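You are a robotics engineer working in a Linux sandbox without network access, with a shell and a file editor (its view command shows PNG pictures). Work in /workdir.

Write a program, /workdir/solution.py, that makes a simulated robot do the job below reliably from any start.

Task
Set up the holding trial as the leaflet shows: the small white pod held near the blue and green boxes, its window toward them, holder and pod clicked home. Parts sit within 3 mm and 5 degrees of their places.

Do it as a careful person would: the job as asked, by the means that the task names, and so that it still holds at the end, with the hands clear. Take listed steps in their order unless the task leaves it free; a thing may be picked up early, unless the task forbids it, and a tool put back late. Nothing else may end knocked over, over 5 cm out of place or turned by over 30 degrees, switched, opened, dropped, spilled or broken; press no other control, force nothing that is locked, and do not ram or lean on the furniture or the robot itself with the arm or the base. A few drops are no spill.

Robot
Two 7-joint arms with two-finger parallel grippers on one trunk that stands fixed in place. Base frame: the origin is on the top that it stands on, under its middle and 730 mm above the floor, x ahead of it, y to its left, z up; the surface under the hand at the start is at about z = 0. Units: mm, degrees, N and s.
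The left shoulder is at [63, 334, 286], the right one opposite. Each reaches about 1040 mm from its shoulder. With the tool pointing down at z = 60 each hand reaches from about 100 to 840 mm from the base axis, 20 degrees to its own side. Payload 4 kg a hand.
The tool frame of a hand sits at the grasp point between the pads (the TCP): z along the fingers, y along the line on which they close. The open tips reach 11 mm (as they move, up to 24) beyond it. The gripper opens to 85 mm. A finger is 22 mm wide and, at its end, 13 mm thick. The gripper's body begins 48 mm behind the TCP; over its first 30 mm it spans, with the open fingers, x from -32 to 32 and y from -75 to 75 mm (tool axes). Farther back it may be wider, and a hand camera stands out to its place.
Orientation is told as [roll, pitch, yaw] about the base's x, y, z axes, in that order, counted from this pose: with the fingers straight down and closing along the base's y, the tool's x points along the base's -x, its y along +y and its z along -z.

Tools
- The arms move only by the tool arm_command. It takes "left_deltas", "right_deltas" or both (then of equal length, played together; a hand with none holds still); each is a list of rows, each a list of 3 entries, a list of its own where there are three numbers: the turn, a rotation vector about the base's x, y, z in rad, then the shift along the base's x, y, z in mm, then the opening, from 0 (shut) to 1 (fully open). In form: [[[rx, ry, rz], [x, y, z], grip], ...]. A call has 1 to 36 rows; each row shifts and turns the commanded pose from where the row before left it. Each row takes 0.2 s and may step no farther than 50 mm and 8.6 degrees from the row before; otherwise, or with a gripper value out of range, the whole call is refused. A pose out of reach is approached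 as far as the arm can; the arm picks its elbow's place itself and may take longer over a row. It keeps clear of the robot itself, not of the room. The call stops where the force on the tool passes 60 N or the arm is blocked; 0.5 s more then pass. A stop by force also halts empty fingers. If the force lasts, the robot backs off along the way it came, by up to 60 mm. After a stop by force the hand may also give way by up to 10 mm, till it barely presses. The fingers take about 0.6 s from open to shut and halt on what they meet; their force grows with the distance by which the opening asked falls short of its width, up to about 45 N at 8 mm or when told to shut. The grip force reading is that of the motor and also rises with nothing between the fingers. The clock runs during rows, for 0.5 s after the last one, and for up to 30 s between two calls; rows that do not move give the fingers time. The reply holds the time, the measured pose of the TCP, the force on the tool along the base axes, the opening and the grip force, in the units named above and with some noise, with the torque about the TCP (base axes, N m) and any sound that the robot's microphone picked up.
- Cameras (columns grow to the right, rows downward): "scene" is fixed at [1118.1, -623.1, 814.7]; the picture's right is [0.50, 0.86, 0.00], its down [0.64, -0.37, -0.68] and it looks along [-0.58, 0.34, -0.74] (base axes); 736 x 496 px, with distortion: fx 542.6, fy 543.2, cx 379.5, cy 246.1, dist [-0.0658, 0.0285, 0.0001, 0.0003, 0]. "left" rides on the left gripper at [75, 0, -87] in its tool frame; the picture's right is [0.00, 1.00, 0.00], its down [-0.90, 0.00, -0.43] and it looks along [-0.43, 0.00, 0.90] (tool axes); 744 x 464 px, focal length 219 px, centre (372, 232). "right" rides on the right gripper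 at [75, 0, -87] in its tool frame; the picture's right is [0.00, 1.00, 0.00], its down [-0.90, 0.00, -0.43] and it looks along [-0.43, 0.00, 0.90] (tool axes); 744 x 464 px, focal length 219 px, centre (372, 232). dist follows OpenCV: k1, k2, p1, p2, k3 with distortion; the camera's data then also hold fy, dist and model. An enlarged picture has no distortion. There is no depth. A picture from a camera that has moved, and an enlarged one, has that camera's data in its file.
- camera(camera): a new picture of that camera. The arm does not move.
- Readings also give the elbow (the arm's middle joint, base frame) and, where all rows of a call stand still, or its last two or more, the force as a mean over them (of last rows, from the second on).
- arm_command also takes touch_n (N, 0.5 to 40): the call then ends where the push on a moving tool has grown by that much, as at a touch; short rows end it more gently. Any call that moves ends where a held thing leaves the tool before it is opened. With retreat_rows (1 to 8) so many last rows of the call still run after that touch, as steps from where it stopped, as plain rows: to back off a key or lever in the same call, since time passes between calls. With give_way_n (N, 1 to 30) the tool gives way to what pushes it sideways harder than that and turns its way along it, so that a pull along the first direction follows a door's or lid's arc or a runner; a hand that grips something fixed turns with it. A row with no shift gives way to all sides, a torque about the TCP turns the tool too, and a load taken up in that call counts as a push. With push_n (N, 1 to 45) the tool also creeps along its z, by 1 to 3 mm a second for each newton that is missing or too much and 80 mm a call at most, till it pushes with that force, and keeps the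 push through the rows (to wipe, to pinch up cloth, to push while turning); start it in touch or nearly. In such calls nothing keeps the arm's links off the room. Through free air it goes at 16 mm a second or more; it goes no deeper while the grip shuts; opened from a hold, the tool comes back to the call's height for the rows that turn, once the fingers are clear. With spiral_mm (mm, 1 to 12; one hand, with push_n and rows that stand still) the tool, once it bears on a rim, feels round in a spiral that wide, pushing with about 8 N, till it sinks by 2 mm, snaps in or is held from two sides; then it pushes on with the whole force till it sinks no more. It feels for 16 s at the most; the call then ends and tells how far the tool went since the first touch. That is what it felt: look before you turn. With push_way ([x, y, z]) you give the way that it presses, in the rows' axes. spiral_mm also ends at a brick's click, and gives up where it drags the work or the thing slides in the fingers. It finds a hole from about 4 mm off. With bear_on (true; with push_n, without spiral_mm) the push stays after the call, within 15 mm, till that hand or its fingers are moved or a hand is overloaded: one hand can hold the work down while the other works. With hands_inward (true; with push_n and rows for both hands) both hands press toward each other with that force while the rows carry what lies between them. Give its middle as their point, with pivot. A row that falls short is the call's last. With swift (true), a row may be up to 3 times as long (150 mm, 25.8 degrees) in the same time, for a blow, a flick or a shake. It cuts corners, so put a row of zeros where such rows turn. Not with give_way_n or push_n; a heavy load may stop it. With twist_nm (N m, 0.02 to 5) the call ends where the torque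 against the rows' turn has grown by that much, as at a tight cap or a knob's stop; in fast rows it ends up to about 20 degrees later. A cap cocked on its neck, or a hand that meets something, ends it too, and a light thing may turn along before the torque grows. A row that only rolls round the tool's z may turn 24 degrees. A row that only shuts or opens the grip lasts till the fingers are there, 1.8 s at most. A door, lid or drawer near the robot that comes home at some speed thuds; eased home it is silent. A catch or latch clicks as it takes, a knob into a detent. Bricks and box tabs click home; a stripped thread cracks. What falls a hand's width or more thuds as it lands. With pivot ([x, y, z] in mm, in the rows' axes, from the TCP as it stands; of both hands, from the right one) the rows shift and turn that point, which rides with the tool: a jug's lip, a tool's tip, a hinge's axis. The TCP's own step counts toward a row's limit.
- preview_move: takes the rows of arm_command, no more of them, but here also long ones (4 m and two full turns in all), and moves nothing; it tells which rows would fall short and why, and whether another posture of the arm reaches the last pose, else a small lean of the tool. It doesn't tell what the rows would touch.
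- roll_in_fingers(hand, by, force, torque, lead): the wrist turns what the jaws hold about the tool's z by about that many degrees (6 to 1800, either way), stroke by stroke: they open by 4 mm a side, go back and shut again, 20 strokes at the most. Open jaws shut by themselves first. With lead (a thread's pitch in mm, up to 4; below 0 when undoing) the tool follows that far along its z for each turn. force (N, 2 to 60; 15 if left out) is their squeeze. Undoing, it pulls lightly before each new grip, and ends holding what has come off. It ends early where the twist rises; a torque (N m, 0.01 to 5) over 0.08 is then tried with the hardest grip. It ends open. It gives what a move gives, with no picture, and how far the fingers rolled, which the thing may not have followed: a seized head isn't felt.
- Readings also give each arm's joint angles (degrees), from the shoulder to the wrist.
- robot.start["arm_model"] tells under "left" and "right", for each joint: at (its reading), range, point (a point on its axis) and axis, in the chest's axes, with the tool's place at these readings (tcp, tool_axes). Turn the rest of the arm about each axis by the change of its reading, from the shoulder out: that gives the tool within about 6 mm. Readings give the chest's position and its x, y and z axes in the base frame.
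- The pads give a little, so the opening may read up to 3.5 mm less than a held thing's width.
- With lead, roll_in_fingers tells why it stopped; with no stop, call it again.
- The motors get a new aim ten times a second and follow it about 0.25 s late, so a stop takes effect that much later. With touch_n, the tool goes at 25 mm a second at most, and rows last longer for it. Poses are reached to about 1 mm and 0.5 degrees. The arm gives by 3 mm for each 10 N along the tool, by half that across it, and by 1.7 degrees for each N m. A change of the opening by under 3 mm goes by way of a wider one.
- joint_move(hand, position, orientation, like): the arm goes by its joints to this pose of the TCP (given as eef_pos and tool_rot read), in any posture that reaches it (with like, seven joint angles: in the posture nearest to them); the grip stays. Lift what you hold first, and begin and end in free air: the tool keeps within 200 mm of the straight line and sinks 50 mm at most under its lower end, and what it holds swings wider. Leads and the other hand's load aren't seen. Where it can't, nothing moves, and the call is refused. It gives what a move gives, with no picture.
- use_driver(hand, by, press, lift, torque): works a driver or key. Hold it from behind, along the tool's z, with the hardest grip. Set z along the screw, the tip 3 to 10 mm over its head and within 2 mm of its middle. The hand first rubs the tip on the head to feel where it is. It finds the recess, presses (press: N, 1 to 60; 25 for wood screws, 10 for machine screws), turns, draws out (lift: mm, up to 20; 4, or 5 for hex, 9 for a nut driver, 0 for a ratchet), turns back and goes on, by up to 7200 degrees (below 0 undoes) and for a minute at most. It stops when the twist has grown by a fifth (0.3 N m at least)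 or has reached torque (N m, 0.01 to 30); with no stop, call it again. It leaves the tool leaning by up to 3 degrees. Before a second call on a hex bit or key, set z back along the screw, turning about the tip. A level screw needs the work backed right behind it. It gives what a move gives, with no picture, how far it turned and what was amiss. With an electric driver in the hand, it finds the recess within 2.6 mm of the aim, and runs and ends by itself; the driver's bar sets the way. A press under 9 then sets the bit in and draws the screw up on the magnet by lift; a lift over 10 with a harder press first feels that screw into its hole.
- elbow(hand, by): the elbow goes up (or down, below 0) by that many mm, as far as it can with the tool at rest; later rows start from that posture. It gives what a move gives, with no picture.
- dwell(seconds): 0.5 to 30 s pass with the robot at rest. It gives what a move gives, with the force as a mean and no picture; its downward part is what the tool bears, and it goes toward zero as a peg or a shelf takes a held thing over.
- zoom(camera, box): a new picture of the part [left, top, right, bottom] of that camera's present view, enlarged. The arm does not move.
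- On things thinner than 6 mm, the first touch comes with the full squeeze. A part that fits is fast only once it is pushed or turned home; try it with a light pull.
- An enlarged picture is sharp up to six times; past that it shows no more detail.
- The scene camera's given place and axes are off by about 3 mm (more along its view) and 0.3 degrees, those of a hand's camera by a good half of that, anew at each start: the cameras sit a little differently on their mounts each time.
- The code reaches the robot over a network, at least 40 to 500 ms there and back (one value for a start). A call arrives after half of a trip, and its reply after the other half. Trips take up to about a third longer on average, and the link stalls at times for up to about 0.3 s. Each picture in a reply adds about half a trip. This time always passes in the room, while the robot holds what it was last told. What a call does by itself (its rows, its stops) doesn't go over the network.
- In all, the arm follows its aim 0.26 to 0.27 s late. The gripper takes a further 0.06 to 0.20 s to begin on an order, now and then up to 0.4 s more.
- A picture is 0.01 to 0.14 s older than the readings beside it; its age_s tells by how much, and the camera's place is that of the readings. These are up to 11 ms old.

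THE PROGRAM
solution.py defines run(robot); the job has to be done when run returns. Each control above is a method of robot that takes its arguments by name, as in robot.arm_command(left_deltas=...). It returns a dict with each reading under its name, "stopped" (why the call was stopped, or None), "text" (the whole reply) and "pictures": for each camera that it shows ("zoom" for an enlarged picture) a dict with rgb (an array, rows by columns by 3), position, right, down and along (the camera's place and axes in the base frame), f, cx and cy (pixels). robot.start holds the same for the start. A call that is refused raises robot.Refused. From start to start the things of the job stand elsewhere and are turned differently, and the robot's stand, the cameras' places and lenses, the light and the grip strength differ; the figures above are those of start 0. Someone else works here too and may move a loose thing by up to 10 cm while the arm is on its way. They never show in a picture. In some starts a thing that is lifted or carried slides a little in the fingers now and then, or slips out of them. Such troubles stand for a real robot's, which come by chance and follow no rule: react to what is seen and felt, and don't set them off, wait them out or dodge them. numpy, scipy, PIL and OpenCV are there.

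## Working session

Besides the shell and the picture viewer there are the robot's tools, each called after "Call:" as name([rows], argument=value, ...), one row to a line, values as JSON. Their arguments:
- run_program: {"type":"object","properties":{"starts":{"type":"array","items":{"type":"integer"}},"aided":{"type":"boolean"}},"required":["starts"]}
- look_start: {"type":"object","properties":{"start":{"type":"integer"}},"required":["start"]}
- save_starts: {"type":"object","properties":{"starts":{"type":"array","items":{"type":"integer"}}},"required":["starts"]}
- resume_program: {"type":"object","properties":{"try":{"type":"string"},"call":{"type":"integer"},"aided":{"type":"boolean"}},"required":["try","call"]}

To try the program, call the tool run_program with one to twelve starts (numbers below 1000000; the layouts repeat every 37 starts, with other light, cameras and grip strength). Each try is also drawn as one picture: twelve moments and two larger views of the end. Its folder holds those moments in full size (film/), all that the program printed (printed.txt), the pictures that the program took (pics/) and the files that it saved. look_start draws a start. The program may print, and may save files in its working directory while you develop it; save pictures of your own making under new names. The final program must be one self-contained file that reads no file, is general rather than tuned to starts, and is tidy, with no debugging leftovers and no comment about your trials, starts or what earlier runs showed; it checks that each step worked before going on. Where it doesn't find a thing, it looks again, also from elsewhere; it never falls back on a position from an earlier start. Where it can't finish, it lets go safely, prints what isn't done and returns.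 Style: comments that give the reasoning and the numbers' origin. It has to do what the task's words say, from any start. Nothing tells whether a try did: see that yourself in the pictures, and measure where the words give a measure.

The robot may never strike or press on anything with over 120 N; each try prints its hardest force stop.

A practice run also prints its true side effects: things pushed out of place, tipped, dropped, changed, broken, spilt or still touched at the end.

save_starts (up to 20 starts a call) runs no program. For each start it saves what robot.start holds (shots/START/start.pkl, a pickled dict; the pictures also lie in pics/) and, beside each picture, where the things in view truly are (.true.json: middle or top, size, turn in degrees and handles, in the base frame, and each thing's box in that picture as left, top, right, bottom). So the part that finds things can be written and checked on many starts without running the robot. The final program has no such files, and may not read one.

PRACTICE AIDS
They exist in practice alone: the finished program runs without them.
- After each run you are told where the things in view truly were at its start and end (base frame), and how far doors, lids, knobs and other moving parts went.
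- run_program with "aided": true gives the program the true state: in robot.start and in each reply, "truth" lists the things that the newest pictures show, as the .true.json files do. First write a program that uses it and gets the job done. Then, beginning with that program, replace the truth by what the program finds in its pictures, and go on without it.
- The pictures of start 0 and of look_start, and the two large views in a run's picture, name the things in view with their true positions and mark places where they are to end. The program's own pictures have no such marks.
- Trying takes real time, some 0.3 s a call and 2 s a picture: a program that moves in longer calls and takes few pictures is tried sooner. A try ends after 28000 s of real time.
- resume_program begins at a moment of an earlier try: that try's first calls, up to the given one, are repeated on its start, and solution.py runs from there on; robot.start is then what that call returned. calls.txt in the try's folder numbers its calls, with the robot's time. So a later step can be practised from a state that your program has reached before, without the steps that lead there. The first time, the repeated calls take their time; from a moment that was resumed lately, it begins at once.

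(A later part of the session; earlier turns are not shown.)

```bash
cd /workdir && cat src/40_kinematics.py src/50_planning.py
```

```text
# -------------------------------------------------------------------------- kinematics

DOWN = np.diag([-1.0, 1.0, -1.0])  # The tool's axes when all three angles read 0.

# Joints 4 and 6 keep off the stretched poses, where the arm can't follow a straight line.
# Joint 7 keeps off its stops, since near them the robot swings the elbow down sideways.
LOWEST = np.array([-120, -60, -170, 16, -150, 14, -158])
HIGHEST = np.array([120, 110, 170, 141, 150, 113, 158])


def tool_pose(reply, hand="right"):
    angles = Rotation.from_euler("xyz", reply[hand + "_tool_rot"], degrees=True)
    return frame(angles.as_matrix() @ DOWN, reply[hand + "_eef_pos"])


class Kinematics:
    """The right arm's model. Postures are arrays of seven joint angles, in stacks."""

    def __init__(self, start):
        model = start["arm_model"]["right"]
        chest = frame(np.array(start["chest axes"]).T, start["chest position"])
        self.zero = np.array(model["at"])
        self.points = apply(chest, model["point"])
        self.axes = unit(np.array(model["axis"]) @ chest[:3, :3].T)
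        self.tool = chest @ frame(np.array(model["tool_axes"]).T, model["tcp"])
        self.base = self.points[0] * (1, 1, 0)
        self.wrist_length = np.linalg.norm(self.tool[:3, 3] - self.points[5])

    def forward(self, postures):
        """The tool's poses, and the joints' places and axes."""
        chain, points, axes = np.eye(4), [], []
        for point, axis, angles in zip(self.points, self.axes, (postures - self.zero).T):
            rotation = turn(axis, angles)
            chain = chain @ frame(rotation, point - rotation @ point)
            points.append(apply(chain, point))
            axes.append(chain[..., :3, :3] @ axis)
        return chain @ self.tool, np.stack(points, -2), np.stack(axes, -2)

    def solve(self, poses, seeds=None):
        """Postures with the elbow straight up (joint 3 at 0), and how far inside the limits.

        That margin is in degrees, and below 0 for a pose out of reach.
        """
        if seeds is None:
            wrist = apply(poses, -self.wrist_length * Z) - self.base
            seeds = np.tile([0.0, 35, 0, 85, 0, 60, 0], (len(poses), 1))
            seeds[:, 0] = np.degrees(np.arctan2(wrist[:, 1], wrist[:, 0]) * self.axes[0, 2])
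            tools, _, axes = self.forward(seeds)
            seeds[:, 6] = np.degrees((turn_between(tools, poses) * axes[:, 6]).sum(1))
        postures, free = np.array(seeds, float), [0, 1, 3, 4, 5, 6]
        lever = 300.0  # mm that count like a radian: about the hand's length.
        for _ in range(16):
            tools, points, axes = self.forward(postures)
            error = np.c_[turn_between(tools, poses) * lever, poses[:, :3, 3] - tools[:, :3, 3]]
            swing = np.cross(axes, tools[:, None, :3, 3] - points)
            slopes = np.concatenate([axes * lever, swing], axis=2)[:, free]
            damped = slopes @ np.swapaxes(slopes, 1, 2) + 100 * np.eye(6)
            step = np.degrees(np.linalg.solve(damped, slopes @ error[..., None])[..., 0])
            postures[:, free] += step / np.maximum(1, abs(step).max(1, keepdims=True) / 25)
            postures[:, 3] = np.maximum(postures[:, 3], 5)
        postures = (postures + 180) % 360 - 180
        margin = np.minimum(postures - LOWEST, HIGHEST - postures).min(1)
        return postures, np.where(np.linalg.norm(error, axis=1) < 1, margin, -99)
# ---------------------------------------------------------------------------- planning

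MAT = 4  # The parts mat is this thick; the fingers treat the whole table as that high.
HEADROOM = 135  # The empty hand travels above the tallest part, wherever that has been put.
PLAY = 14  # The fingers open this much wider than the part, to go round it or to let go.
BACK = frame(place=(0, 0, -60))  # From a grasp to where the fingers are clear of the part.
LIFT = 30  # A gripped part first rises this far: out of the deepest hole, 18 mm.
STEEPEST = 62  # Tilted farther from straight down, the hand's body is too near the table.

# A camera that looks straight down, with the top of its picture toward x.
DOWNWARD = np.array([[0, -1, 0], [-1, 0, 0], [0, 0, -1.0]])


def tilt(tools):
    return np.degrees(np.arccos(np.clip(-tools[..., 2, 2], -1, 1)))


@functools.cache
def grasps_of(part):
    """For each way to close on the part: its width, tool poses in its frame and their costs."""
    sets = []
    for axis, held in part.grips:
        width = held[1, axis] - held[0, axis]
        closing, along = np.eye(3)[axis], np.eye(3)[axis - 1]
        square = np.c_[np.cross(closing, along), closing, along]
        rotations = turn(closing, np.arange(0, 360, 10)) @ square
        rotations = np.concatenate([rotations, rotations @ turn(Z, 180)])
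        deepest = 0.6 * np.delete(held[1] - held[0], axis).min()
        tips = [(aside, 0, depth - finger_reach(width))
                for aside in (0, -10, 10, -22, 22) for depth in np.linspace(-deepest, deepest, 13)]
        poses = (frame(rotations, held.mean(0))[:, None] @ frame(place=tips)).reshape(-1, 4, 4)
        pad = apply(poses, [(x, 0, finger_reach(width) - z)
                            for x in range(-10, 11, 4) for z in range(1, 38, 2)])
        touching = ((pad >= held[0]) & (pad <= held[1])).all(2)
        area = 4 * 2 * touching.sum(1)
        centre = (pad * touching[..., None]).sum(1) / np.maximum(touching.sum(1), 1)[:, None]
        # A wide contact holds best, and one in line with the part's middle pushes it straight.
        lever = np.linalg.norm((centre - part.middle) * (1, 1, 0.2), axis=1)
        keep = area >= 56
        for boxes, least in ((gripper_boxes(width)[2:], 5), (gripper_boxes(width + 6)[:2], 1.5),
                             (swept_gripper(width + PLAY), 1.5)):
            keep[keep] = gap(poses[keep], boxes, np.eye(4), part.boxes) > least
        sets.append((width, poses[keep], 500 / area[keep] + lever[keep] / 8))
    return sets


def swept_gripper(width):
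    """The room that the gripper passes through on its way from BACK."""
    return gripper_boxes(width) + [BACK[:3, 3], (0, 0, 0)]


class Room:
    """Where things stand, and the viewpoints, grasps and ways that keep clear of them.

    A load is what moves with the tool: a list of (pose in the tool frame, boxes).
    """

    def __init__(self, model):
        self.model, self.poses = model, {}
        self.bare = np.zeros((0, 3))  # Places on the table at which a part may be set down.
        column = np.array([box(46, 46, (0, 340))])
        mast = np.array([box(80, 80, (0, 130)), box(25, 25, (0, 900))])
        self.robot = [(frame(place=model.base), column), (np.eye(4), mast),
                      (frame(place=model.base * (1, -1, 1)), column)]

    def solids(self, *without):
        """The known things, and the robot's own columns and mast."""
        return self.robot + [(pose, shape.boxes) for shape, pose in self.poses.items()
                             if shape not in without]

    def seat(self, part):
        parent, origin = SEATS[part]
        return self.poses[parent] @ frame(place=origin)

    def place(self, shape):
        """The seat as it is when the parts under it sit dead true."""
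        if shape is PLATE:
            return self.poses[PLATE]
        parent, origin = SEATS[shape]
        return self.place(parent) @ frame(place=origin)

    def clearance(self, tools, load, *without):
        """The least gap, up to 40 mm, between the load at each tool pose and all else."""
        least = np.full(len(tools), 40.0)
        for offset, boxes in load:
            poses = tools @ offset
            least = np.minimum(least, lowest(poses, boxes) - MAT)
            for pose, solid in self.solids(*without):
                near = gap(poses, hull(boxes), pose, hull(solid)) < least
                if near.any():
                    least[near] = np.minimum(least[near], gap(poses[near], boxes, pose, solid))
        return least

    def reach(self, tools, seeds=None):
        """As Kinematics.solve, but out of reach too where the arm would touch the leaflet."""
        postures, margin = self.model.solve(tools, seeds)
        if LEAFLET in self.poses:
            pose, joints = self.poses[LEAFLET], self.model.forward(postures)[1]
            links = np.concatenate([np.linspace(joints[:, 3], joints[:, end], 5, endpoint=False)
                                    for end in (1, 5)])
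            link = np.array([box(48, 48, 48)])  # The arm is 92 mm thick.
            room = gap(frame(pose[:3, :3], links.reshape(-1, 3)), link, pose, LEAFLET.boxes)
            margin[room.reshape(len(links), -1).min(0) < 10] = -99
        return postures, margin

    def strain(self, tools, width, part):
        """What it costs to grip or let go of the part at each tool pose; infinite if it can't be."""
        costs, able = tilt(tools) / 10, tilt(tools) < STEEPEST
        if able.any():
            hand = np.concatenate([gripper_boxes(width)[:2], swept_gripper(width + PLAY)])
            room = self.clearance(tools[able], [(np.eye(4), hand)], part)
            costs[able] += 3 * ramp(room, 10, 0)
            able[able] = room > 2
        for way in (tools, tools @ BACK, moved(tools, LIFT * Z)):
            if able.any():
                margin = self.reach(way[able])[1]
                costs[able] += ramp(margin, 8, 0)
                able[able] = margin > 0
        return np.where(able, costs, np.inf)

    def cheapest(self, part, width, grasps, costs, targets):
        """The best of the grasps with the best of the targets: (cost, grasp, target), or None.

        targets: poses for the part, and their costs.
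        """
        tools = (targets[0][:, None] @ grasps).reshape(-1, 4, 4)
        costs = np.add.outer(targets[1], costs).ravel()
        hopes = np.where(tilt(tools) < STEEPEST, costs + tilt(tools) / 10, np.inf)
        order, best = np.argsort(hopes)[:min(np.isfinite(hopes).sum(), 4000)], (np.inf, None)
        for first in range(0, len(order), 250):
            batch = order[first:first + 250]
            if hopes[batch[0]] > best[0] - 1:
                break
            totals = costs[batch] + self.strain(tools[batch], width, part)
            best = min(best, (totals.min(), batch[totals.argmin()]), key=lambda entry: entry[0])
        if best[1] is not None:
            return best[0], grasps[best[1] % len(grasps)], targets[0][best[1] // len(grasps)]

    def transfer(self, part, targets):
        """How to take the part to one of the targets: (width, grasp, target), or None."""
        plans = []
        for width, grasps, costs in grasps_of(part):
            costs = costs + self.strain(self.poses[part] @ grasps, width, part)
            able = np.isfinite(costs)
            plan = self.cheapest(part, width, grasps[able], costs[able], targets)
            if plan:
                plans.append((plan[0], width, *plan[1:]))
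        return min(plans, key=lambda plan: plan[0])[1:] if plans else None

    def seats(self, part):
        """The part's poses in its seat, as targets."""
        return self.seat(part) @ part.same, np.zeros(len(part.same))

    def stops(self, part, now):
        """Targets on the bare table, near where the part is now and in easy reach.

        Upright is best. Failing that, another face must come down, to get on from there.
        """
        radii = np.linalg.norm(self.bare - self.model.base, axis=1)
        spots = self.bare[(radii > 300) & (radii < 620)]
        elbow_room = [(np.eye(4), np.array([box(60, 60, (50, 60))]))]
        rooms = self.clearance(frame(place=spots), elbow_room, part)
        costs = np.linalg.norm(spots - now[:3, 3], axis=1) / 150 + 4 * ramp(rooms, 40, 0)
        chosen = []
        for index in np.argsort(costs):
            apart = all(np.linalg.norm(spots[index] - spots[other]) > 90 for other in chosen)
            if len(chosen) < 3 and apart and rooms[index] > 10:
                chosen.append(index)
        poses, prices = [], []
        for rest in ANY_FACE if part is not HOLDER else part.rests:
            up = max((rest @ same[:3, :3])[2, 2] for same in part.same)
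            price = 0 if up > 0.9 else 12 * (1 - up) + 6 * (rest[2] @ now[2, :3] > 0.9)
            turned = part.resting(turn(Z, np.arange(0, 360, 30)) @ rest)
            for index in chosen:
                # The wrist leans easily to the sides, so a part should lie across the arm's reach.
                lengthwise = abs(turned[:, :3, 2] @ unit(spots[index] - self.model.base))
                poses += list(moved(turned, spots[index]))
                prices += list(price + costs[index] + 4 * lengthwise + RANDOM.random(len(turned)))
        return np.reshape(poses, (-1, 4, 4)), np.array(prices)

    def viewpoint(self, shape, pose, mount, posture, used):
        """A tool pose for a close look, unlike those used (camera poses) for this thing so far."""
        middle, cameras, costs = apply(pose, shape.middle), [], []
        for slant, distance in itertools.product((-45, -30, -15, 20, 35, 50), (220, 280, 350)):
            # The fingers begin just under the picture's centre, so the thing must be above it.
            above = np.degrees(np.arcsin(shape.radius / distance)) - 3
            headings = turn(Z, np.arange(0, 360, 30))
            eyes = middle + distance * headings @ turn(Y, -slant) @ Z
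            cameras += list(frame(headings @ turn(Y, above - slant) @ DOWNWARD, eyes))
            costs += [distance / 100 + abs(abs(slant) - 35) / 20] * len(eyes)
        cameras, costs = np.array(cameras), np.array(costs)
        tools, eyes, hand = cameras @ inverse(mount), cameras[:, :3, 3], gripper_boxes(WIDEST)
        postures, margin = self.reach(tools)
        room = self.clearance(tools, [(np.eye(4), hand)])
        able = (margin > 3) & (room > 30) & (lowest(tools, hand) > HEADROOM)
        if not able.any():
            raise Setback(f"the {shape.name} can't be seen from close by")
        points = apply(pose, shape.sparse[0][::3])
        costs += 8 * hidden(points, eyes[:, None], self.solids(shape)).mean(1)
        costs += abs(postures - posture).max(1) / 150
        for camera in used:
            cosine = unit(eyes - middle) @ unit(camera[:3, 3] - middle)
            costs += 6 * np.exp(-(np.degrees(np.arccos(np.clip(cosine, -1, 1))) / 35) ** 2)
            costs += 2 * np.exp(-(angle_between(cameras, camera) / 60) ** 2)
        return tools[able][costs[able].argmin()]

    def route(self, start, goal, load, floor):
        """Three runs of poses: up, across and down. The load crosses as little over floor as it can.

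        The lower a part is carried, the less it bounces if it slips out.
        """
        for least, more in itertools.product((18, 9, 3), (0, 20, 45, 75, 110, 150, 200)):
            tops = [self.raised(end, load, floor + more) for end in (start, goal)]
            if any(top is None for top in tops):
                continue
            for across in self.crossings(*tops):
                bottom = min(lowest(across @ offset, boxes).min() for offset, boxes in load)
                if bottom > floor - 8 and self.clearance(across, load).min() > least:
                    return tops[0][None], across, goal[None]
        raise Setback("there is no clear way for the hand")

    def raised(self, tool, load, level):
        """The pose with the load up at that level: straight up, or aslant where the reach ends."""
        rise = level - min(lowest(tool @ offset, boxes) for offset, boxes in load)
        if rise <= 0:
            return tool
        inward = unit((self.model.base - tool[:3, 3]) * (1, 1, 0))
        tops = moved(tool, rise * (Z + np.outer((0, 0.3, -0.3, 0.6, -0.6, 1), inward)))
        for top in tops[self.reach(tops)[1] > -2]:
            room = self.clearance(np.array([tool, *line(tool, top, 8)]), load)
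            if room.min() >= min(room[0] - 0.5, 6):
                return top

    def crossings(self, start, goal):
        """Ways from one pose to the other within reach: straight, then as the joints swing.

        The hand turns as the joints do, since the short way round may be past a joint's stop.
        """
        ends = self.model.solve(np.array([start, goal]))[0]
        count = max(abs(ends[1] - ends[0]).max() / 6, np.linalg.norm(goal[:3, 3] - start[:3, 3]) / 25)
        postures = np.linspace(*ends, int(count) + 2)
        swung = self.model.forward(postures)[0]
        swung[0], swung[-1] = start, goal
        straight = frame(swung[:, :3, :3], np.linspace(start[:3, 3], goal[:3, 3], len(swung)))
        for poses in (straight, swung):
            # The limits have 5 degrees to spare, and the hand may already stand in them.
            if self.reach(poses[1:], postures[1:])[1].min() > -4:
                yield poses
```

```bash
cd /workdir && cat src/60_arm.py
```

```text
# --------------------------------------------------------------------------------- arm

MOST_ROWS = 36


def row(start, end, opening):
    return [turn_between(start, end).tolist(), (end[:3, 3] - start[:3, 3]).tolist(), opening]


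class Arm:
    """Drives the right arm and takes pictures with its camera."""

    def __init__(self, robot):
        self.robot, self.reply, self.model = robot, robot.start, Kinematics(robot.start)
        # Rows add to the commanded pose, about which the tool wanders by up to 1 mm.
        self.aim, self.opening = self.pose, WIDEST
        self.wide = robot.start["pictures"]["right"]
        self.mount = inverse(self.pose) @ camera_pose(self.wide)
        self.white = None
        self.snapped = False  # Whether a catch was last heard to take rather than to let go.

    @property
    def pose(self):
        return tool_pose(self.reply)

    @property
    def posture(self):
        return np.array(self.reply["right_joint angles"])

    @property
    def width(self):
        return self.reply["right_width"]

    def call(self, control, **arguments):
        """Uses one of the robot's moves. Returns why it was stopped, or None."""
        try:
            self.reply = getattr(self.robot, control)(**arguments)
        except self.robot.Refused as refusal:
            raise Setback(f"{control} was refused: {refusal}") from None
        for sound in re.findall("snap|pop", str(self.reply.get("heard"))):
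            self.snapped = sound == "snap"
        if self.reply["stopped"]:
            self.aim = self.pose
        return self.reply["stopped"]

    def run_rows(self, poses, **options):
        """One row to each of the poses. Returns why they were stopped, or None."""
        for first in range(0, len(poses), MOST_ROWS):
            path = [self.aim, *poses[first:first + MOST_ROWS]]
            rows = [row(a, b, self.opening / WIDEST) for a, b in itertools.pairwise(path)]
            self.aim = path[-1]
            if stopped := self.call("arm_command", right_deltas=rows, **options):
                return stopped

    def follow(self, *runs):
        """Goes through runs of poses in free air, at up to 140 mm a second."""
        poses = [self.aim]
        for run in runs:
            for pose in run:
                poses += list(line(poses[-1], pose, 28))
            poses.append(poses[-1])  # The arm is a row late; without a pause it cuts the corner.
        if stopped := self.run_rows(poses[1:]):
            raise Setback(stopped)
        if np.linalg.norm(self.pose[:3, 3] - self.aim[:3, 3]) > 8:
            self.ease_off()
            raise Setback("the arm fell short")

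    def feel(self, goal, force, step=4):
        """Goes straight to the goal, and tells whether a touch of that force ended it.

        The stop comes a row late, so the push grows by another 2 N for each mm of step.
        """
        way = unit(goal[:3, 3] - self.aim[:3, 3])
        if not self.run_rows(line(self.aim, goal, step), touch_n=force):
            return False
        # The commanded pose stays on the line, as far along it as the tool has got.
        self.aim = moved(goal, way * (way @ (self.pose[:3, 3] - goal[:3, 3])))
        return True

    def feel_round(self):
        """Slides the held part round on a rim till it sinks into the hole."""
        if not self.run_rows([self.aim] * 3, push_n=8, push_way=[0, 0, -1], spiral_mm=3):
            self.ease_off()

    def open_to(self, width):
        self.opening = min(width, WIDEST)
        self.run_rows([self.aim])

    def joint_move(self, tool, posture):
        angles = Rotation.from_matrix(tool[:3, :3] @ DOWN).as_euler("xyz", degrees=True)
        stopped = self.call("joint_move", hand="right", position=tool[:3, 3].tolist(),
                            orientation=angles.tolist(), like=posture.tolist())
        if stopped:
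            raise Setback(stopped)
        self.aim = tool

    def ease_off(self):
        """Makes the pose that the tool has the commanded one, which ends any push."""
        self.joint_move(self.pose, self.posture)

    def take_posture(self, tool):
        """Goes to the pose by the joints, with the elbow straight up as the plans assume."""
        self.joint_move(tool, self.model.solve(tool[None])[0][0])

    def raise_elbow(self):
        """Rows let the elbow drift aside; this brings it back with the tool at rest."""
        if abs(self.posture[2]) > 12:
            self.call("elbow", hand="right", by=200)

    def make_room(self):
        """Lifts both hands above the leaflet, and parks the left one before its own column."""
        left = tool_pose(self.reply, "left")
        parked = frame(left[:3, :3], self.model.base * (1, -1, 1) + (360, -30, 350))
        raised = moved(self.aim, max(350 - self.aim[2, 3], 0) * Z)
        count = len(line(left, parked, 40)) + 3
        rows = [[[0, 0, 0], ((end - start)[:3, 3] / count).tolist(), 1]
                for start, end in ((left, parked), (self.aim, raised))]
        self.aim = raised
        self.call("arm_command", left_deltas=rows[:1] * count, right_deltas=rows[1:] * count)

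    def look(self, points=None):
        """A view from the hand at rest: the whole picture, or enlarged to hold the points."""
        self.call("dwell", seconds=0.5)
        tool = self.pose
        camera = tool @ self.mount
        if points is None:
            picture = self.robot.camera(camera="right")["pictures"]["right"]
            self.white = white_of(picture["rgb"])
        else:
            whole = View(self.wide, camera, None)
            pixels = np.clip(whole.project(points), 0, whole.size)
            share = np.clip((np.ptp(pixels, axis=0) / whole.size).max(), 1 / 6, 1)  # Sharp to 6x.
            half = share * whole.size / 2
            middle = np.clip((pixels.min(0) + pixels.max(0)) / 2, half, whole.size - half)
            part = np.r_[middle - half, middle + half].round().astype(int).tolist()
            picture = self.robot.zoom(camera="right", box=part)["pictures"]["zoom"]
        # The camera doesn't see itself or its bracket, the gripper's last two boxes.
        return View(picture, camera, self.white, [(tool, gripper_boxes(self.width)[:-2])])
```

```bash
cd /workdir && cat src/70_job.py
```

```text
# --------------------------------------------------------------------------------- job

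THERE = 0.25  # The least match at which a thing counts as seen.
DECIDED = 60  # The lead in evidence, as mm of edge, that settles which way round a part is.
SEATED = (2.4, 3.5)  # mm and degrees: inside the task's 3 and 5 by more than a fit errs.
MOST_STEPS, MOST_SETBACKS = 70, 12  # A smooth run takes ten steps.

# Rounds of overview poses: the bearing from the arm's column, the distance from it, and the
# way that the picture's top points (0 is outward). The fingers hide its lower half, and
# turned sideways it spans the whole reach.
OVERVIEWS = [[(-45, 400, 90), (-10, 400, 90), (15, 400, -90), (60, 400, -90)],
             [(75, 330, -90), (30, 300, 0), (-15, 330, 0), (-30, 480, -90), (-70, 330, 90)],
             [(-30, 500, 90), (0, 520, -60), (30, 450, 120), (50, 330, 90)]]


def around(shape, pose, margin):
    """The corners of a thing's box, widened by the margin."""
    return apply(pose, corners(widened(shape.bounds, margin)))


class Job:
    """The steps of the job, each of which checks its result or raises a Setback."""

    def __init__(self, robot):
        self.arm = Arm(robot)
        self.room = Room(self.arm.model)
        self.poses = self.room.poses
        self.leads = {}  # For each thing, other poses at which the overview saw it.
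        self.doubted = {PLATE, *PARTS}  # Things that need a close look before they are relied on.
        self.clicked = set()
        self.inspected = False  # Whether all has been looked over since the last grip.
        # The part in the hand, its pose in the tool frame, and its width between the fingers.
        self.held, self.hold, self.span = None, None, None

    # Getting about

    def travel(self, goal, opening=WIDEST):
        """Takes the empty hand to the goal; the fingers take the opening once they are up."""
        load = [(np.eye(4), gripper_boxes(width)) for width in (self.arm.opening, opening)]
        up, across, down = self.room.route(self.arm.aim, goal, load, HEADROOM)
        self.arm.follow(up)
        self.arm.opening = opening
        self.arm.follow(across)
        self.arm.raise_elbow()
        self.arm.take_posture(across[-1])  # After this the commanded pose is known exactly.
        if across[-1][2, 3] > goal[2, 3]:
            self.arm.follow(down)

    def carry(self, target):
        """Takes the held part to just over the target, and returns its pose there."""
        heights = np.arange(20, 80, 5)
        poses = moved(target, np.outer(heights, Z))
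        clear = self.room.clearance(poses, [(np.eye(4), self.held.boxes)])
        above = poses[np.argmax(clear >= min(14, clear.max()))]
        load = [(np.eye(4), gripper_boxes(self.span)), (self.hold, self.held.boxes)]
        self.arm.follow(*self.room.route(self.arm.aim, above @ inverse(self.hold), load, 25))
        self.arm.raise_elbow()
        return above

    # Looking

    def close_view(self, shape, pose, views):
        """A view of a thing from close by, from another side than the views so far."""
        self.travel(self.room.viewpoint(shape, pose, self.arm.mount, self.arm.posture,
                                        [view.camera for view in views]))
        return self.arm.look(around(shape, pose, 14))

    def overview(self, stage):
        """Looks over the table from high up, and finds all that is not where it was."""
        views = []
        for bearing, distance, heading in OVERVIEWS[stage]:
            eye = self.arm.model.base + turn(Z, bearing) @ (distance, 0, 465)
            tool = frame(turn(Z, bearing + heading) @ DOWNWARD, eye) @ inverse(self.arm.mount)
            (self.travel if self.poses else self.arm.take_posture)(tool)
            views.append(self.arm.look())
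        places = self.arm.model.base + (350, 50, 0) + flat_grid(640, 8)
        for shape in ({PLATE, LEAFLET} | self.exposed()) & set(self.poses):
            fit = Fit(shape, self.poses[shape], views, self.room.solids(shape))
            if fit.match < THERE and fit.in_view > 0.3:
                del self.poses[shape]
        # Later rounds also try for a part that has landed on the plate or on the green box.
        floors = [(0,), (0, 15.5), (0, 15.5, 51)][stage]
        for shape in [PLATE, LEAFLET] + PARTS:
            if shape not in self.poses:
                self.spot(shape, views, places, floors if shape in PARTS else (0,))
        if PLATE not in self.poses:
            raise Setback("the plate is not to be seen")
        self.room.bare = bare_table(views, self.room.solids(), places[::5])

    def spot(self, shape, views, places, floors):
        """Searches overviews for a thing. It takes the best fit, and keeps the others as leads."""
        others = self.room.solids()
        keys = sightings(shape, views, others, places, floors, 7 if shape is POD else 4)
        found = []
        for fit in search(shape, views, others, keys, floors):
            if fit.match > THERE and all(shape.error(fit.pose, pose)[0] > 30 for pose in found):
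                found.append(fit.pose)
        if found:
            self.poses[shape], self.leads[shape] = found[0], found[1:3]
            self.doubted.add(shape)

    def calibrate(self):
        """Fits the camera's true place on the hand, and the plate's pose, from four sides."""
        views, pose = [], self.poses[PLATE]
        for _ in range(4):
            views.append(self.close_view(PLATE, pose, views))
        others = self.room.solids(PLATE)
        # The plate lies flat on the surface that the base frame starts from.
        heading = np.degrees(np.arctan2(pose[1, 0], pose[0, 0]))
        pose = frame(turn(Z, heading), pose[:3, 3] * (1, 1, 0))
        pose, correction = refine(PLATE, pose, views, others, (7, 5, 3, 2, 1.2, 1.2, 0.8, 0.8),
                                  (0.05, 0.05, 3, 10, 10, 0.1), mount=True)
        if Fit(PLATE, pose, views, others).match < 2 * THERE:
            del self.poses[PLATE]
            raise Setback("the plate is not where it seemed to be")
        self.poses[PLATE], self.arm.mount = pose, self.arm.mount @ correction
        self.doubted.discard(PLATE)

    def examine(self, part, pose):
        """The part's exact pose if it is near this one, else None.

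        It is looked at from two sides, and from more till it is clear which way round it is.
        """
        others, seated = self.room.solids(part), self.near_seat(part)
        views = [self.close_view(part, pose, [])]
        while len(views) < 4:
            views.append(self.close_view(part, pose, views))
            keys = [apply(pose, part.key_point)]
            floors = {0, max(0, round(lowest(pose, part.boxes)))}
            # A seat hides much of a part but leaves it little play, so that is tried first.
            fits = variants(part, pose, views, others, SNUG) if seated else []
            if not fits or fits[0].match < 1.6 * THERE:
                fits = search(part, views, others, keys, floors, [pose])
            if fits and THERE / 2 < fits[0].match < 1.6 * THERE:
                fits = search(part, views, others, keys, floors, [fits[0].pose], askew=True)
            if not fits or fits[0].match < THERE:
                return None
            best, pose = fits[0], fits[0].pose
            rivals = [fit.evidence for fit in fits if part.error(fit.pose, pose)[1] > 30]
            if best.in_view > 0.6 and best.evidence > max(rivals, default=0) + DECIDED:
                break
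        return pose

    def find(self, part):
        """Makes sure of the part's pose, with new overviews if it is not where it was."""
        for stage in range(len(OVERVIEWS) + 1):
            while part in self.poses:
                pose = self.examine(part, self.poses[part])
                if pose is not None:
                    self.poses[part], self.leads[part] = pose, []
                    self.doubted.discard(part)
                    return
                del self.poses[part]
                if self.leads.get(part):
                    self.poses[part] = self.leads[part].pop(0)
            if stage < len(OVERVIEWS):
                self.overview(stage)
        raise Setback(f"the {part.name} is not to be found")

    def confirm(self, shape, pose):
        """The thing's pose by a picture from where the hand is, if that is close to this one."""
        view, others = self.arm.look(around(shape, pose, 10)), self.room.solids(shape)
        if self.held:
            others.append((self.arm.pose @ self.hold, self.held.boxes))
            if Fit(shape, pose, [view], others).in_view < 0.15:
                return pose  # The held part hides it; then the touch will tell.
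        fitted = refine(shape, pose, [view], others, (3, 2, 1.2, 0.8), SNUG)
        if Fit(shape, fitted, [view], others).match < THERE or shape.error(fitted, pose)[0] > 4:
            self.doubted.add(shape)
            raise Setback(f"the {shape.name} is not where it should be")
        return fitted

    def check_grip(self):
        # The pads give, so the opening may read up to 3.5 mm less than the part's width.
        if not -4 < self.arm.width - self.span < 3:
            raise Setback(f"the {self.held.name} is not squarely between the fingers")

    def measure_hold(self):
        """Fits the held part's pose in the hand. The flat pads let it slide and pivot only."""
        self.check_grip()
        part = self.held
        views = [self.arm.look(around(part, self.arm.pose @ self.hold, 12))]
        tool, others = self.arm.pose, self.room.solids()
        before, closing = tool @ self.hold, abs(self.hold[1, :3]) > 0.9
        loose = np.r_[np.where(closing, 10, 0.4), np.where(closing, 0.5, 10)]
        tries = [(before, [0.4] * 6), (before, loose)]
        for size in (1, 1, 3, 3):
            spread = (0, 4 * size, 0, 3 * size, 0, 3 * size)
            tries.append((jiggle(part, before, views, others, spread, tool[:3, :3]), loose))
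        fits = [Fit(part, refine(part, guess, views, others, (2, 1.2, 0.8, 0.6), leeway),
                    views, others) for guess, leeway in tries]
        # One view can fit poses far apart, so the farther it has slid, the better it must match.
        slides = np.array([sum(part.error(fit.pose, before)) for fit in fits])
        best = fits[np.argmax([fit.match for fit in fits] / (1 + np.minimum(slides / 45, 0.4)))]
        self.check_grip()
        if best.match < THERE:
            raise Setback(f"the {part.name} can't be made out in the hand")
        self.hold = inverse(tool) @ best.pose

    # Handling

    def pick(self, part, width, grasp):
        self.travel(self.poses[part] @ grasp @ BACK, min(width + PLAY, WIDEST))
        # Someone may have moved it while the arm was on its way.
        self.poses[part] = self.confirm(part, self.poses[part])
        tool = self.poses[part] @ grasp
        self.arm.follow([tool @ BACK])
        if self.arm.feel(tool, 6):
            self.arm.follow([tool @ BACK])
            raise Setback(f"the fingers met something on their way round the {part.name}")
        self.held, self.hold, self.span = part, inverse(grasp), width
        self.inspected = False
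        self.arm.open_to(0)
        self.check_grip()
        # The fingers centre the part and square it; the rest is as the hand came to stand.
        off = inverse(tool) @ self.arm.pose
        pivot = turn(Y, np.degrees(turn_between(np.eye(4), off)[1]))
        self.hold = inverse(grasp @ frame(pivot, off[:3, 3] * (1, 0, 1)))
        del self.poses[part]
        self.clicked.discard(part)
        self.arm.snapped = False
        self.arm.follow([moved(self.arm.aim, LIFT * Z)])
        self.measure_hold()

    def release(self):
        self.poses[self.held] = self.arm.pose @ self.hold
        self.held = None
        self.arm.open_to(self.span + PLAY)
        self.arm.feel(self.arm.aim @ BACK, 10)

    def set_down(self, target):
        """Puts the held part on the table and lets go once it stands there."""
        self.carry(target)
        with contextlib.suppress(Setback):  # The touch finds the table even if the look fails.
            self.measure_hold()
        tool = target @ inverse(self.hold)
        if np.isfinite(self.room.strain(tool[None], self.span, self.held)[0]):
            self.arm.follow([moved(tool, 18 * Z)])
        self.arm.feel(moved(self.arm.aim, -70 * Z), 3, step=2)
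        self.doubted.add(self.held)
        self.release()

    def insert(self, target):
        """Seats the held part, lets go and looks whether it sits right."""
        part, parent = self.held, SEATS[self.held][0]
        for _ in range(4):
            above = self.carry(target)
            self.measure_hold()  # It may have slid on the way.
            if parent.error(self.confirm(parent, self.poses[parent]), self.poses[parent])[0] > 2:
                self.doubted.add(parent)
                raise Setback(f"the {parent.name} has moved")
            if np.isinf(self.room.strain((target @ inverse(self.hold))[None], self.span, part)[0]):
                raise Setback(f"the {part.name} has slid too far in the fingers")
            self.arm.follow([above @ inverse(self.hold)])
            if self.push_home(target):
                break
            self.arm.follow([moved(self.arm.aim, LIFT * Z)])
        else:
            raise Setback(f"the {part.name} doesn't go into the {parent.name}")
        self.release()
        if self.arm.snapped:
            self.clicked.add(part)
        self.poses[part] = self.confirm(part, target)

    def push_home(self, target):
        """Lowers the held part into its seat, and tells whether it has got there."""
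        part = self.held

        def height():
            return (self.arm.pose @ self.hold)[2, 3] - target[2, 3]

        self.arm.feel(moved(target, -5 * Z) @ inverse(self.hold), 5, step=1.5)
        # The holes have 0.5 mm of play and no chamfers, less than the arm's own error.
        if height() > DEPTHS[part] - 3:
            self.check_grip()
            self.arm.feel_round()
        self.measure_hold()
        if part in CLICKING and height() < DEPTHS[part] - 3:
            # A catch holds the part as it leans when it takes, so it is first set straight.
            tool = target @ inverse(self.hold)
            self.arm.follow([moved(tool, max(height(), 0) * Z)])
            # The catches take up to about 14 N.
            if not self.arm.feel(moved(tool, -18 * Z), 24, step=1.5):
                self.arm.ease_off()
            self.measure_hold()
        return (self.sits(part, self.arm.pose @ self.hold)
                and (self.arm.snapped or part not in CLICKING))

    def free_hand(self):
        """After a setback: sets down what is still held, and draws the hand back."""
        part = self.held
        if not part:
            return
        if part in self.poses or self.arm.width < 10:  # It was never lifted, or it has fallen.
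            self.held = None
            self.arm.open_to(max(self.arm.width, self.span) + PLAY)
            self.arm.feel(self.arm.aim @ BACK, 10)
            return
        now, self.span = self.arm.pose @ self.hold, self.arm.width
        stops = self.room.stops(part, now)
        plan = self.room.cheapest(part, self.span, inverse(self.hold)[None], [0], stops)
        self.set_down(plan[2] if plan else now)

    # The whole

    def sits(self, part, pose):
        """Whether that pose is the part's place, by the plate and by what it sits in."""
        errors = [part.error(pose, goal) for goal in (self.room.place(part), self.room.seat(part))]
        if part is HOLDER and not self.clicked:
            # Its lean shifts the pod, which has another 0.6 mm of play in the cup.
            distance, angle = POD.error(pose @ frame(place=SEATS[POD][1]), self.room.place(POD))
            errors.append((distance + 0.6, angle))
        return np.less(errors, SEATED).all()

    def near_seat(self, part):
        return (part in self.poses and SEATS[part][0] in self.poses
                and np.less(part.error(self.poses[part], self.room.seat(part)), 5).all())

    def exposed(self):
        """The parts with no other in them. One that sits right vouches for the one it hides."""
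        return set(PARTS) - {SEATS[part][0] for part in PARTS if self.near_seat(part)}

    def done(self, part):
        parent = SEATS[part][0]
        return (part in self.poses and part not in self.doubted and parent in self.poses
                and (parent is PLATE or self.done(parent))
                and (part in self.clicked or part not in CLICKING)
                and self.sits(part, self.poses[part]))

    def undone(self):
        return [part for part in PARTS if not self.done(part)]

    def move_aside(self, part):
        plan = self.room.transfer(part, self.room.stops(part, self.poses[part]))
        if not plan:
            raise Setback(f"the {part.name} can't be gripped where it is")
        self.pick(part, *plan[:2])
        self.set_down(plan[2])

    def step(self, part):
        """Takes the part to its seat or, if no grasp does for both, to a stop on the way."""
        self.find(part)
        if self.undone()[:1] != [part]:
            return
        for other in PARTS:
            # A part that is in this one, or on its seat, has to go first.
            ways = np.array([moved(self.poses[part], 15 * Z), moved(self.room.seat(part), 15 * Z)])
            if other is not part and other in self.poses and other is not SEATS[part][0]:
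                if gap(ways, part.boxes, self.poses[other], other.boxes).min() < 0:
                    self.find(other)
                    self.move_aside(other)
                    return
        if plan := self.room.transfer(part, self.room.seats(part)):
            self.pick(part, *plan[:2])
            self.insert(plan[2])
        else:
            self.move_aside(part)

    def work(self):
        """Goes on till all four parts have been seen home, or too much has gone wrong."""
        lost, setbacks = True, 0
        for _ in range(MOST_STEPS):
            try:
                self.free_hand()
                if lost:
                    self.overview(0 if PLATE in self.poses else setbacks % len(OVERVIEWS))
                    lost = False
                if PLATE in self.doubted:
                    self.calibrate()
                if self.undone():
                    self.step(self.undone()[0])
                elif self.inspected:
                    return
                else:
                    self.doubted |= self.exposed()
                    self.inspected = True
            except Setback as setback:
                print("Setback:", setback)
                self.doubted |= self.exposed()
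                lost, setbacks = True, setbacks + 1
                if setbacks == MOST_SETBACKS:
                    return

    def withdraw(self):
        """Lets go of what may still be held, and lifts the hand well clear."""
        with contextlib.suppress(Setback):
            self.free_hand()
        with contextlib.suppress(Setback):
            if self.held:  # There is no way to the bare table, so it stays on what is below it.
                self.arm.feel(moved(self.arm.aim, -self.arm.aim[2, 3] * Z), 3, step=2)
                self.release()
            load = [(np.eye(4), gripper_boxes(self.arm.opening))]
            top = self.room.raised(self.arm.aim, load, 300)
            if top is not None:
                self.arm.follow([top])


def run(robot):
    job = Job(robot)
    job.arm.make_room()
    job.work()
    job.withdraw()
    for part in job.undone():
        print(f"Not done: the {part.name} is not home in the {SEATS[part][0].name}.")
```

```bash
cd /workdir && cat dev/trace.py dev/views.py dev/sum.sh dev/h1.py dev/lib.py; ls runs | tail -12; ls shots | wc -l
```

```text
import pickle, time, traceback
NAMES={'trial plate':PLATE,'green trial box':GREEN,'blue trial box':BLUE,'pod holder':HOLDER,'small white pod':POD,'leaflet':LEAFLET}
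LOG=open('log.txt','w'); STATE=dict(job=None,truth={},n=0,calls=0); VIEWS=[]
def log(*a):
    j=STATE['job']; print(f"{j.arm.reply['t']:6.1f} c{STATE['calls']}" if j else '',*a,file=LOG,flush=True)
def desc(shape,pose):
    if pose is None: return 'None'
    c=apply(pose,shape.middle); R=pose[:3,:3]
    return f"({c[0]:.1f},{c[1]:.1f},{c[2]:.1f}) y{np.degrees(np.arctan2(R[1,0],R[0,0])):.1f} t{np.degrees(np.arccos(np.clip(R[2,2],-1,1))):.1f}"
def tr(shape):
    t=STATE['truth'].get(shape); return f"T{tuple(int(x) for x in t['centre'])} y{t['yaw']:.0f} t{t['tilt']}" if t else ''
def wrap(owner,name,before=None,after=None):
    f=getattr(owner,name) if not isinstance(owner,dict) else owner[name]
    def g(*a,**k):
        if before: before(*a,**k)
        t0=time.time()
        try: r=f(*a,**k)
        except Setback as e:
            if not getattr(e,'told',0): e.told=1; log('!! SETBACK in',name,':',e)
            raise
        if after: after(r,time.time()-t0,*a,**k)
        return r
    if isinstance(owner,dict): owner[name]=g
    else: setattr(owner,name,g)
class Spy:
    def __init__(s,robot): s.r=robot; s.start=robot.start; s.Refused=robot.Refused
    def __getattr__(s,n):
        def f(**k):
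            STATE['calls']+=1
            r=getattr(s.r,n)(**k)
            for t in r.get('truth',[]):
                if t['name'] in NAMES: STATE['truth'][NAMES[t['name']]]=t
            if r.get('stopped') or r.get('heard'):
                log('   ',n,{a:b for a,b in k.items() if 'deltas' not in a and a!='push_way'},'heard',r.get('heard'),str(r['stopped'])[:70].replace('(right hand)',''),r.get('right_eef_pos'),'w',r.get('right_width'),r.get('the right tool went since the first touch',''))
            if n=='joint_move':
                d=np.round(np.array(k['like'])-STATE['job'].arm.posture)
                if abs(d).max()>15: log('    posture fix',d)
            if n in('zoom','camera'): STATE['pic']=list(r['pictures'].values())[0]
            return r
        return f
def _look(v,dt,arm,*a):
    v.id=len(VIEWS); j=STATE['job']
    p=dict(STATE['pic']); p['rgb']=cv2.imencode('.png',p['rgb'])[1]
    VIEWS.append(dict(pic=p,tool=arm.pose,mount=arm.mount,white=arm.white,width=arm.width,poses={k.name:x for k,x in j.poses.items()},held=j.held and j.held.name,hold=j.hold,truth={k.name:t for k,t in STATE['truth'].items()},call=STATE['calls']))
wrap(Arm,'look',after=_look)
def _search(r,dt,shape,views,others,keys,*a,**k):
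    if not r: log('  search',shape.name,'nothing',len(keys),'keys',tr(shape)); return
    b=r[0]; riv=[f for f in r if shape.error(f.pose,b.pose)[1]>30 or shape.error(f.pose,b.pose)[0]>25]
    log(f"  search {shape.name[:5]} v{[v.id for v in views]} m{b.match:.2f} e{b.evidence:.0f} iv{b.in_view:.1f}",desc(shape,b.pose),tr(shape),f"rival m{riv[0].match:.2f} e{riv[0].evidence:.0f}" if riv else '',k or '',f'{dt:.0f}s')
wrap(globals(),'search',after=_search)
def _lastview(job):
    p=VIEWS[-1]['pic']; return View(dict(p,rgb=cv2.imdecode(p['rgb'],1)),job.arm.pose@job.arm.mount,job.arm.white,[(job.arm.pose,gripper_boxes(job.arm.width)[:-2])])
def _conf(r,dt,job,shape,pose):
    o=job.room.solids(shape)+([(job.arm.pose@job.hold,job.held.boxes)] if job.held else [])
    f=Fit(shape,r,[_lastview(job)],o); log(f'  confirm {shape.name[:5]} v{len(VIEWS)-1} m{f.match:.2f} iv{f.in_view:.2f} moved',np.round(shape.error(r,pose),1),desc(shape,r),tr(shape))
wrap(Job,'confirm',after=_conf)
def _mh0(job): STATE['hold']=job.hold
def _mh(r,dt,job):
    d=job.hold@inverse(STATE['hold']); m=job.held.middle
    p=VIEWS[-1]['pic']; v=View(dict(p,rgb=cv2.imdecode(p['rgb'],1)),job.arm.pose@job.arm.mount,job.arm.white,[(job.arm.pose,gripper_boxes(job.arm.width)[:-2])])
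    f=Fit(job.held,job.arm.pose@job.hold,[v],job.room.solids())
    log(f'  hold v{len(VIEWS)-1} m{f.match:.2f} change',np.round(apply(job.hold,m)-apply(STATE['hold'],m),1),np.round(np.degrees(turn_between(STATE['hold'],job.hold)),1),desc(job.held,job.arm.pose@job.hold),tr(job.held),f'{dt:.0f}s')
wrap(Job,'measure_hold',_mh0,_mh)
wrap(Job,'calibrate',after=lambda r,dt,job: log('calibrated',np.round(job.arm.mount[:3,3],2),desc(PLATE,job.poses[PLATE]),tr(PLATE)))
wrap(Job,'overview',before=lambda job,*a: log('overview',a))
wrap(Job,'step',before=lambda job,part: log('STEP',part.name))
for n in ('pick','insert','carry','set_down','move_aside','travel','free_hand','find','check_grip'): wrap(Job,n)
wrap(Job,'push_home',after=lambda r,dt,job,t: log('  push_home',r,'snapped',job.arm.snapped,'err place',np.round(job.held.error(job.arm.pose@job.hold,job.room.place(job.held)),1),'F',job.arm.reply['right_wrist_force']))
def _tf(r,dt,room,part,targets):
    if r is None: log('  transfer: none',len(targets[0]),f'{dt:.0f}s'); return
    w,g,t=r; log(f'  transfer w{w:.0f} tilt {tilt(room.poses[part]@g):.0f}->{tilt(t@g):.0f} tip',np.round(apply(g,finger_reach(w)*Z)),'to',desc(part,t),'q',np.round(room.model.solve(np.array([room.poses[part]@g,t@g]))[0]).astype(int).tolist(),f'{dt:.0f}s')
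wrap(Room,'transfer',after=_tf)
_init=Job.__init__
def _ji(s,robot): _init(s,Spy(robot)); STATE['job']=s
Job.__init__=_ji
_run=run
def run(robot):
    t0=time.time()
    try: _run(robot)
    except Exception: log(traceback.format_exc()); raise
    finally:
        log('END',{k.name[:5]:(tuple(int(x) for x in t['centre']),t['yaw'],t['tilt']) for k,t in STATE['truth'].items()},'undone',[p.name for p in STATE['job'].undone()],f'real {time.time()-t0:.0f}s, cpu {time.process_time():.0f}s, pics {len(VIEWS)}')
        pickle.dump(dict(views=VIEWS,start={k:v for k,v in robot.start.items() if k!='pictures'}),open('views.pkl','wb'))
exec(open('/workdir/dev/lib.py').read())
BY={s.name:s for s in NAMES.values()}
def load(run):
    return pickle.load(open(glob.glob(f'/workdir/runs/{run}*/views.pkl')[0],'rb'))
def mkview(d):
    p=dict(d['pic']); p['rgb']=cv2.imdecode(p['rgb'],1)
    return View(p,d['tool']@d['mount'],d['white'],[(d['tool'],gripper_boxes(d['width'])[:-2])])
def things(d):
    t=[(BY[k],p) for k,p in d['poses'].items()]
    if d['held'] and d['held'] not in d['poses']: t.append((BY[d['held']],d['tool']@d['hold']))
    return t
def draw(d,th=None):
    v=mkview(d); th=things(d) if th is None else th; im=v.rgb.copy()
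    for sh,p in th:
        oth=[(q,s.boxes) for s,q in th if s is not sh]
        s=v.sees_on(sh,p,sh.dense[0],oth)
        for x in v.project(apply(p,sh.dense[0][s])):
            cv2.circle(im,(int(x[0]),int(x[1])),1,(255,0,0),-1)
    return im
if __name__=='__main__':
    D=load(sys.argv[1]); ims=[]
    for i in sys.argv[2:]:
        raw=i.endswith('r'); i=int(i.rstrip('r'))
        im=mkview(D['views'][i]).rgb.copy() if raw else draw(D['views'][i])
        im=cv2.resize(im,(744,464)); cv2.putText(im,str(i),(5,25),0,0.8,(255,0,255),2); ims.append(im)
    while len(ims)%2: ims.append(ims[0]*0)
    Image.fromarray(np.vstack([np.hstack(ims[k:k+2]) for k in range(0,len(ims),2)])).save('/workdir/v.png')
#!/bin/bash
# short summary of traced runs: dev/sum.sh 019
for d in /workdir/runs/$1*; do echo "== $(basename $d)"; grep -E "SETBACK|END|push_home False|transfer|Traceback|Error|askew|nothing|leaves|left the" $d/log.txt | sed -E 's/ q \[\[.*//; s/, .leafl.: .*\} undone/ undone/' | cut -c1-${2:-210}; done
exec(open('/workdir/dev/views.py').read().split("if __name__")[0])
D=load(sys.argv[1]); V=D['views']
class A: pass
last=None
for i,d in enumerate(V):
    if not d['held'] or d['held'] in d['poses']: 
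        if not d['held']: last=None
        continue
    if len(sys.argv)>2 and sys.argv[2] not in d['held']: continue
    if V[i-1]['held'] and abs(V[i-1]['tool']-d['tool']).max()<1.5 and V[i-1]['call']==d['call']-2: continue
    j=Job.__new__(Job); j.arm=A(); j.arm.pose=d['tool']; j.arm.width=d['width']; v=mkview(d); j.arm.look=lambda p=None: v
    j.room=Room(Kinematics(D['start'])); j.room.poses.update({BY[k]:p for k,p in d['poses'].items()}); j.poses=j.room.poses
    j.held=BY[d['held']]; j.hold=d['hold'] if last is None else last; j.span=d['width']
    try: j.measure_hold()
    except Setback as e: print(i,e); continue
    t=d['truth'][d['held']]; last=j.hold
    f=Fit(j.held,d['tool']@j.hold,[v],j.room.solids()); P=d['tool']@j.hold
    print(i,d['held'][:5],f'm{f.match:.2f} iv{f.in_view:.2f}','err',np.round(apply(P,j.held.middle)-t['centre'],1),'tilt %.1f'%np.degrees(np.arccos(P[2,2])),t['tilt'])
import glob,pickle,time,sys
for _f in sorted(glob.glob('/workdir/src/*.py')): exec(compile(open(_f).read(),_f,'exec'))
from PIL import Image
NAMES={'trial plate':PLATE,'green trial box':GREEN,'blue trial box':BLUE,'pod holder':HOLDER,'small white pod':POD,'leaflet':LEAFLET}
def desc(shape,pose):
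    c=apply(pose,shape.middle); R=pose[:3,:3]
    return f"({c[0]:.1f},{c[1]:.1f},{c[2]:.1f}) yaw {np.degrees(np.arctan2(R[1,0],R[0,0])):.1f} tilt {np.degrees(np.arccos(np.clip(R[2,2],-1,1))):.1f} zdir {np.degrees(np.arctan2(R[1,2],R[0,2])):.0f}"
def overlay(view,things,k=1,others=[]):
    im=cv2.resize(view.rgb,None,fx=k,fy=k,interpolation=cv2.INTER_CUBIC)
    for shape,pose in things:
        s=view.sees_on(shape,pose,shape.dense[0],others)
        for p in view.project(apply(pose,shape.dense[0][s])):
            u,v=(p*k).astype(int)
            im[v,u]=(255,0,0)
    return im
014_start29
015_start29
016_start29
017_start29
018_start0
018_start29
019_start13
019_start2
019_start26
019_start30
019_start33
019_start9
36
```

```bash
cd /workdir && head -40 runs/019_start13/log.txt | cut -c1-220; for r in runs/018* runs/019*; do echo $r; grep -m3 -i "leaflet" $r/log.txt | cut -c1-200; done
```

```text
   3.5 c1 overview (0,)
   3.5 c2     posture fix [-82.   8. -47.  -8. -17.   8. 261.]
  18.9 c5     posture fix [34. -0. -1.  0.  0. -0. -0.]
  23.8 c8     posture fix [  70.   -0.    1.    0.   47.   -0. -228.]
  38.2 c11     posture fix [44.  0. -2. -0.  1.  0. -1.]
  43.0 c13   search plate v[0, 1, 2, 3] m0.83 e3494 iv3.9 (521.2,-286.2,19.6) y135.0 t0.1 T(520, -286, 17) y135 t0 rival m0.17 e-130  9s
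  43.0 c13   search leafl v[0, 1, 2, 3] m0.11 e-15 iv0.2 (662.9,-548.8,98.5) y45.4 t59.5 T(362, -587, 133) y134 t0 rival m0.10 e-42  7s
  43.0 c13   search green v[0, 1, 2, 3] m0.70 e1346 iv2.2 (779.2,-536.1,26.7) y-63.5 t2.2 T(782, -539, 21) y-65 t0 rival m0.75 e977  32s
  43.0 c13   search blue  v[0, 1, 2, 3] m0.67 e482 iv1.5 (623.8,-598.1,34.0) y67.1 t2.7 T(623, -600, 31) y67 t0 rival m0.58 e342  11s
  43.0 c13   search holde v[0, 1, 2, 3] m0.51 e948 iv2.7 (272.9,-332.5,20.2) y118.1 t86.3 T(272, -333, 17) y118 t88 rival m0.26 e451  35s
  43.0 c13   search pod v[0, 1, 2, 3] m0.33 e160 iv1.6 (500.5,-637.8,23.3) y166.8 t94.8 T(268, -174, 34) y132 t0 rival m0.32 e136  37s
 124.8 c37 calibrated [ 74.63   0.23 -86.68] (519.6,-286.6,17.0) y135.1 t0.0 T(520, -286, 17) y135 t0
 124.8 c37 STEP green box
 145.9 c47     posture fix [ 11.  -2.  19.   0. -12.   9.   6.]
 149.0 c49   search green v[8, 9] m0.87 e1001 iv1.4 (782.7,-539.8,20.2) y-64.6 t0.5 T(782, -539, 21) y-65 t0 rival m0.85 e573  15s
 149.0 c49   transfer w56 tilt 10->10 tip [ 0.  0. 21.] to (545.1,-312.1,30.0) y135.1 t0.0 q [[-13, 74, 0, 27, 8, 73, -54], [-3, 46, 0, 89, -8, 53, 143]] 2s
 167.6 c53     posture fix [ -5.  -0. -38.  -2.  36.  -0.  -6.]
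 173.1 c56   confirm green v10 m0.79 iv0.73 moved [1.2 0.3] (782.0,-539.4,21.0) y-64.5 t0.7 T(782, -539, 21) y-65 t0
 183.5 c62   hold v11 m0.79 change [ 0.3  0.1 -0.3] [-0.1 -0.1 -0.2] (781.3,-540.6,51.3) y-64.4 t0.8 T(781, -541, 51) y-65 t0 4s
 199.0 c67   hold v12 m0.75 change [ 0.1 -0.   0.4] [-0.   0.1  0. ] (544.9,-311.4,55.3) y134.8 t0.2 T(545, -311, 55) y135 t1 4s
 202.3 c69   confirm plate v13 m0.86 iv0.49 moved [0.4 0.1] (519.7,-286.3,17.1) y135.1 t0.1 T(520, -286, 17) y135 t0
 204.4 c71     arm_command {'touch_n': 5} heard None stopped in row 16 : the force on the tool changed by as mu [548.5, -315.6, 56.0] w 55.8 
 208.5 c72     arm_command {'push_n': 8, 'spiral_mm': 3} heard None stopped in row 3 : it sank and bears again, or is held fro [549.2, -314.5, 50.9] w 55.8 [0.7, 0.5, -0.1]
 226.3 c74   hold v14 m0.74 change [-0.  -0.1  0. ] [-0.  -0.  -0.1] (545.6,-311.4,30.1) y135.1 t0.9 T(546, -312, 30) y135 t1 4s
 226.3 c74   push_home True snapped False err place [0.9 0.9] F [-1.1, -1.0, 0.7]
 234.3 c78   confirm green v15 m0.83 iv0.67 moved [0.8 0.3] (545.7,-311.9,30.5) y135.1 t0.3 T(546, -312, 30) y135 t0
 234.3 c78 STEP blue box
 253.4 c87     posture fix [ -5.   0. -25.  -2.  21.  -1.  -6.]
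 256.8 c89   search blue  v[16, 17] m0.87 e618 iv1.5 (623.5,-599.4,31.3) y67.5 t1.3 T(623, -600, 31) y67 t0 rival m0.39 e214  4s
 256.8 c89   transfer w50 tilt 1->0 tip [ 0.  0. 31.] to (536.9,-303.4,74.5) y135.1 t0.3 q [[-25, 56, 0, 65, 1, 58, 2], [3, 36, 0, 98, 0, 46, 42]] 2s
 270.1 c95   confirm blue  v18 m0.85 iv0.58 moved [0.6 0.7] (623.1,-599.8,31.5) y67.6 t0.7 T(623, -600, 31) y67 t0
 280.4 c101   hold v19 m0.80 change [-0.1  0.  -0.1] [ 0.1 -0.2 -0. ] (623.0,-599.7,62.3) y67.6 t0.6 T(623, -600, 62) y67 t0 3s
 290.4 c105   hold v20 m0.81 change [ 0.3 -0.   0.3] [ 0.  -0.4  0. ] (536.3,-302.1,99.0) y135.0 t0.2 T(536, -302, 99) y135 t0 3s
 293.4 c107   confirm green v21 m0.66 iv0.24 moved [0.2 0.3] (545.8,-311.8,30.6) y135.4 t0.2 T(546, -312, 30) y135 t0
 295.4 c109     arm_command {'touch_n': 5} heard None stopped in row 20 : the force on the tool changed by as mu [535.1, -303.5, 95.5] w 49.9 
 301.5 c111   hold v22 m0.76 change [0.1 0.  0. ] [ 0.  0. -0.] (536.2,-302.8,74.4) y135.0 t0.3 T(536, -303, 74) y135 t0 3s
 301.5 c111   push_home True snapped False err place [1.  0.3] F [0.0, -0.4, -0.1]
 309.8 c115   confirm blue  v23 m0.81 iv0.48 moved [0.7 0.6] (536.4,-302.9,74.6) y135.0 t0.5 T(536, -303, 74) y135 t0
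 309.8 c115 STEP holder
 327.9 c125     posture fix [-21.   0. -24.  -1.   3.  -2.  -5.]
runs/018_start0
runs/018_start29
runs/019_start13
runs/019_start2
runs/019_start26
runs/019_start30
runs/019_start33
runs/019_start9
```

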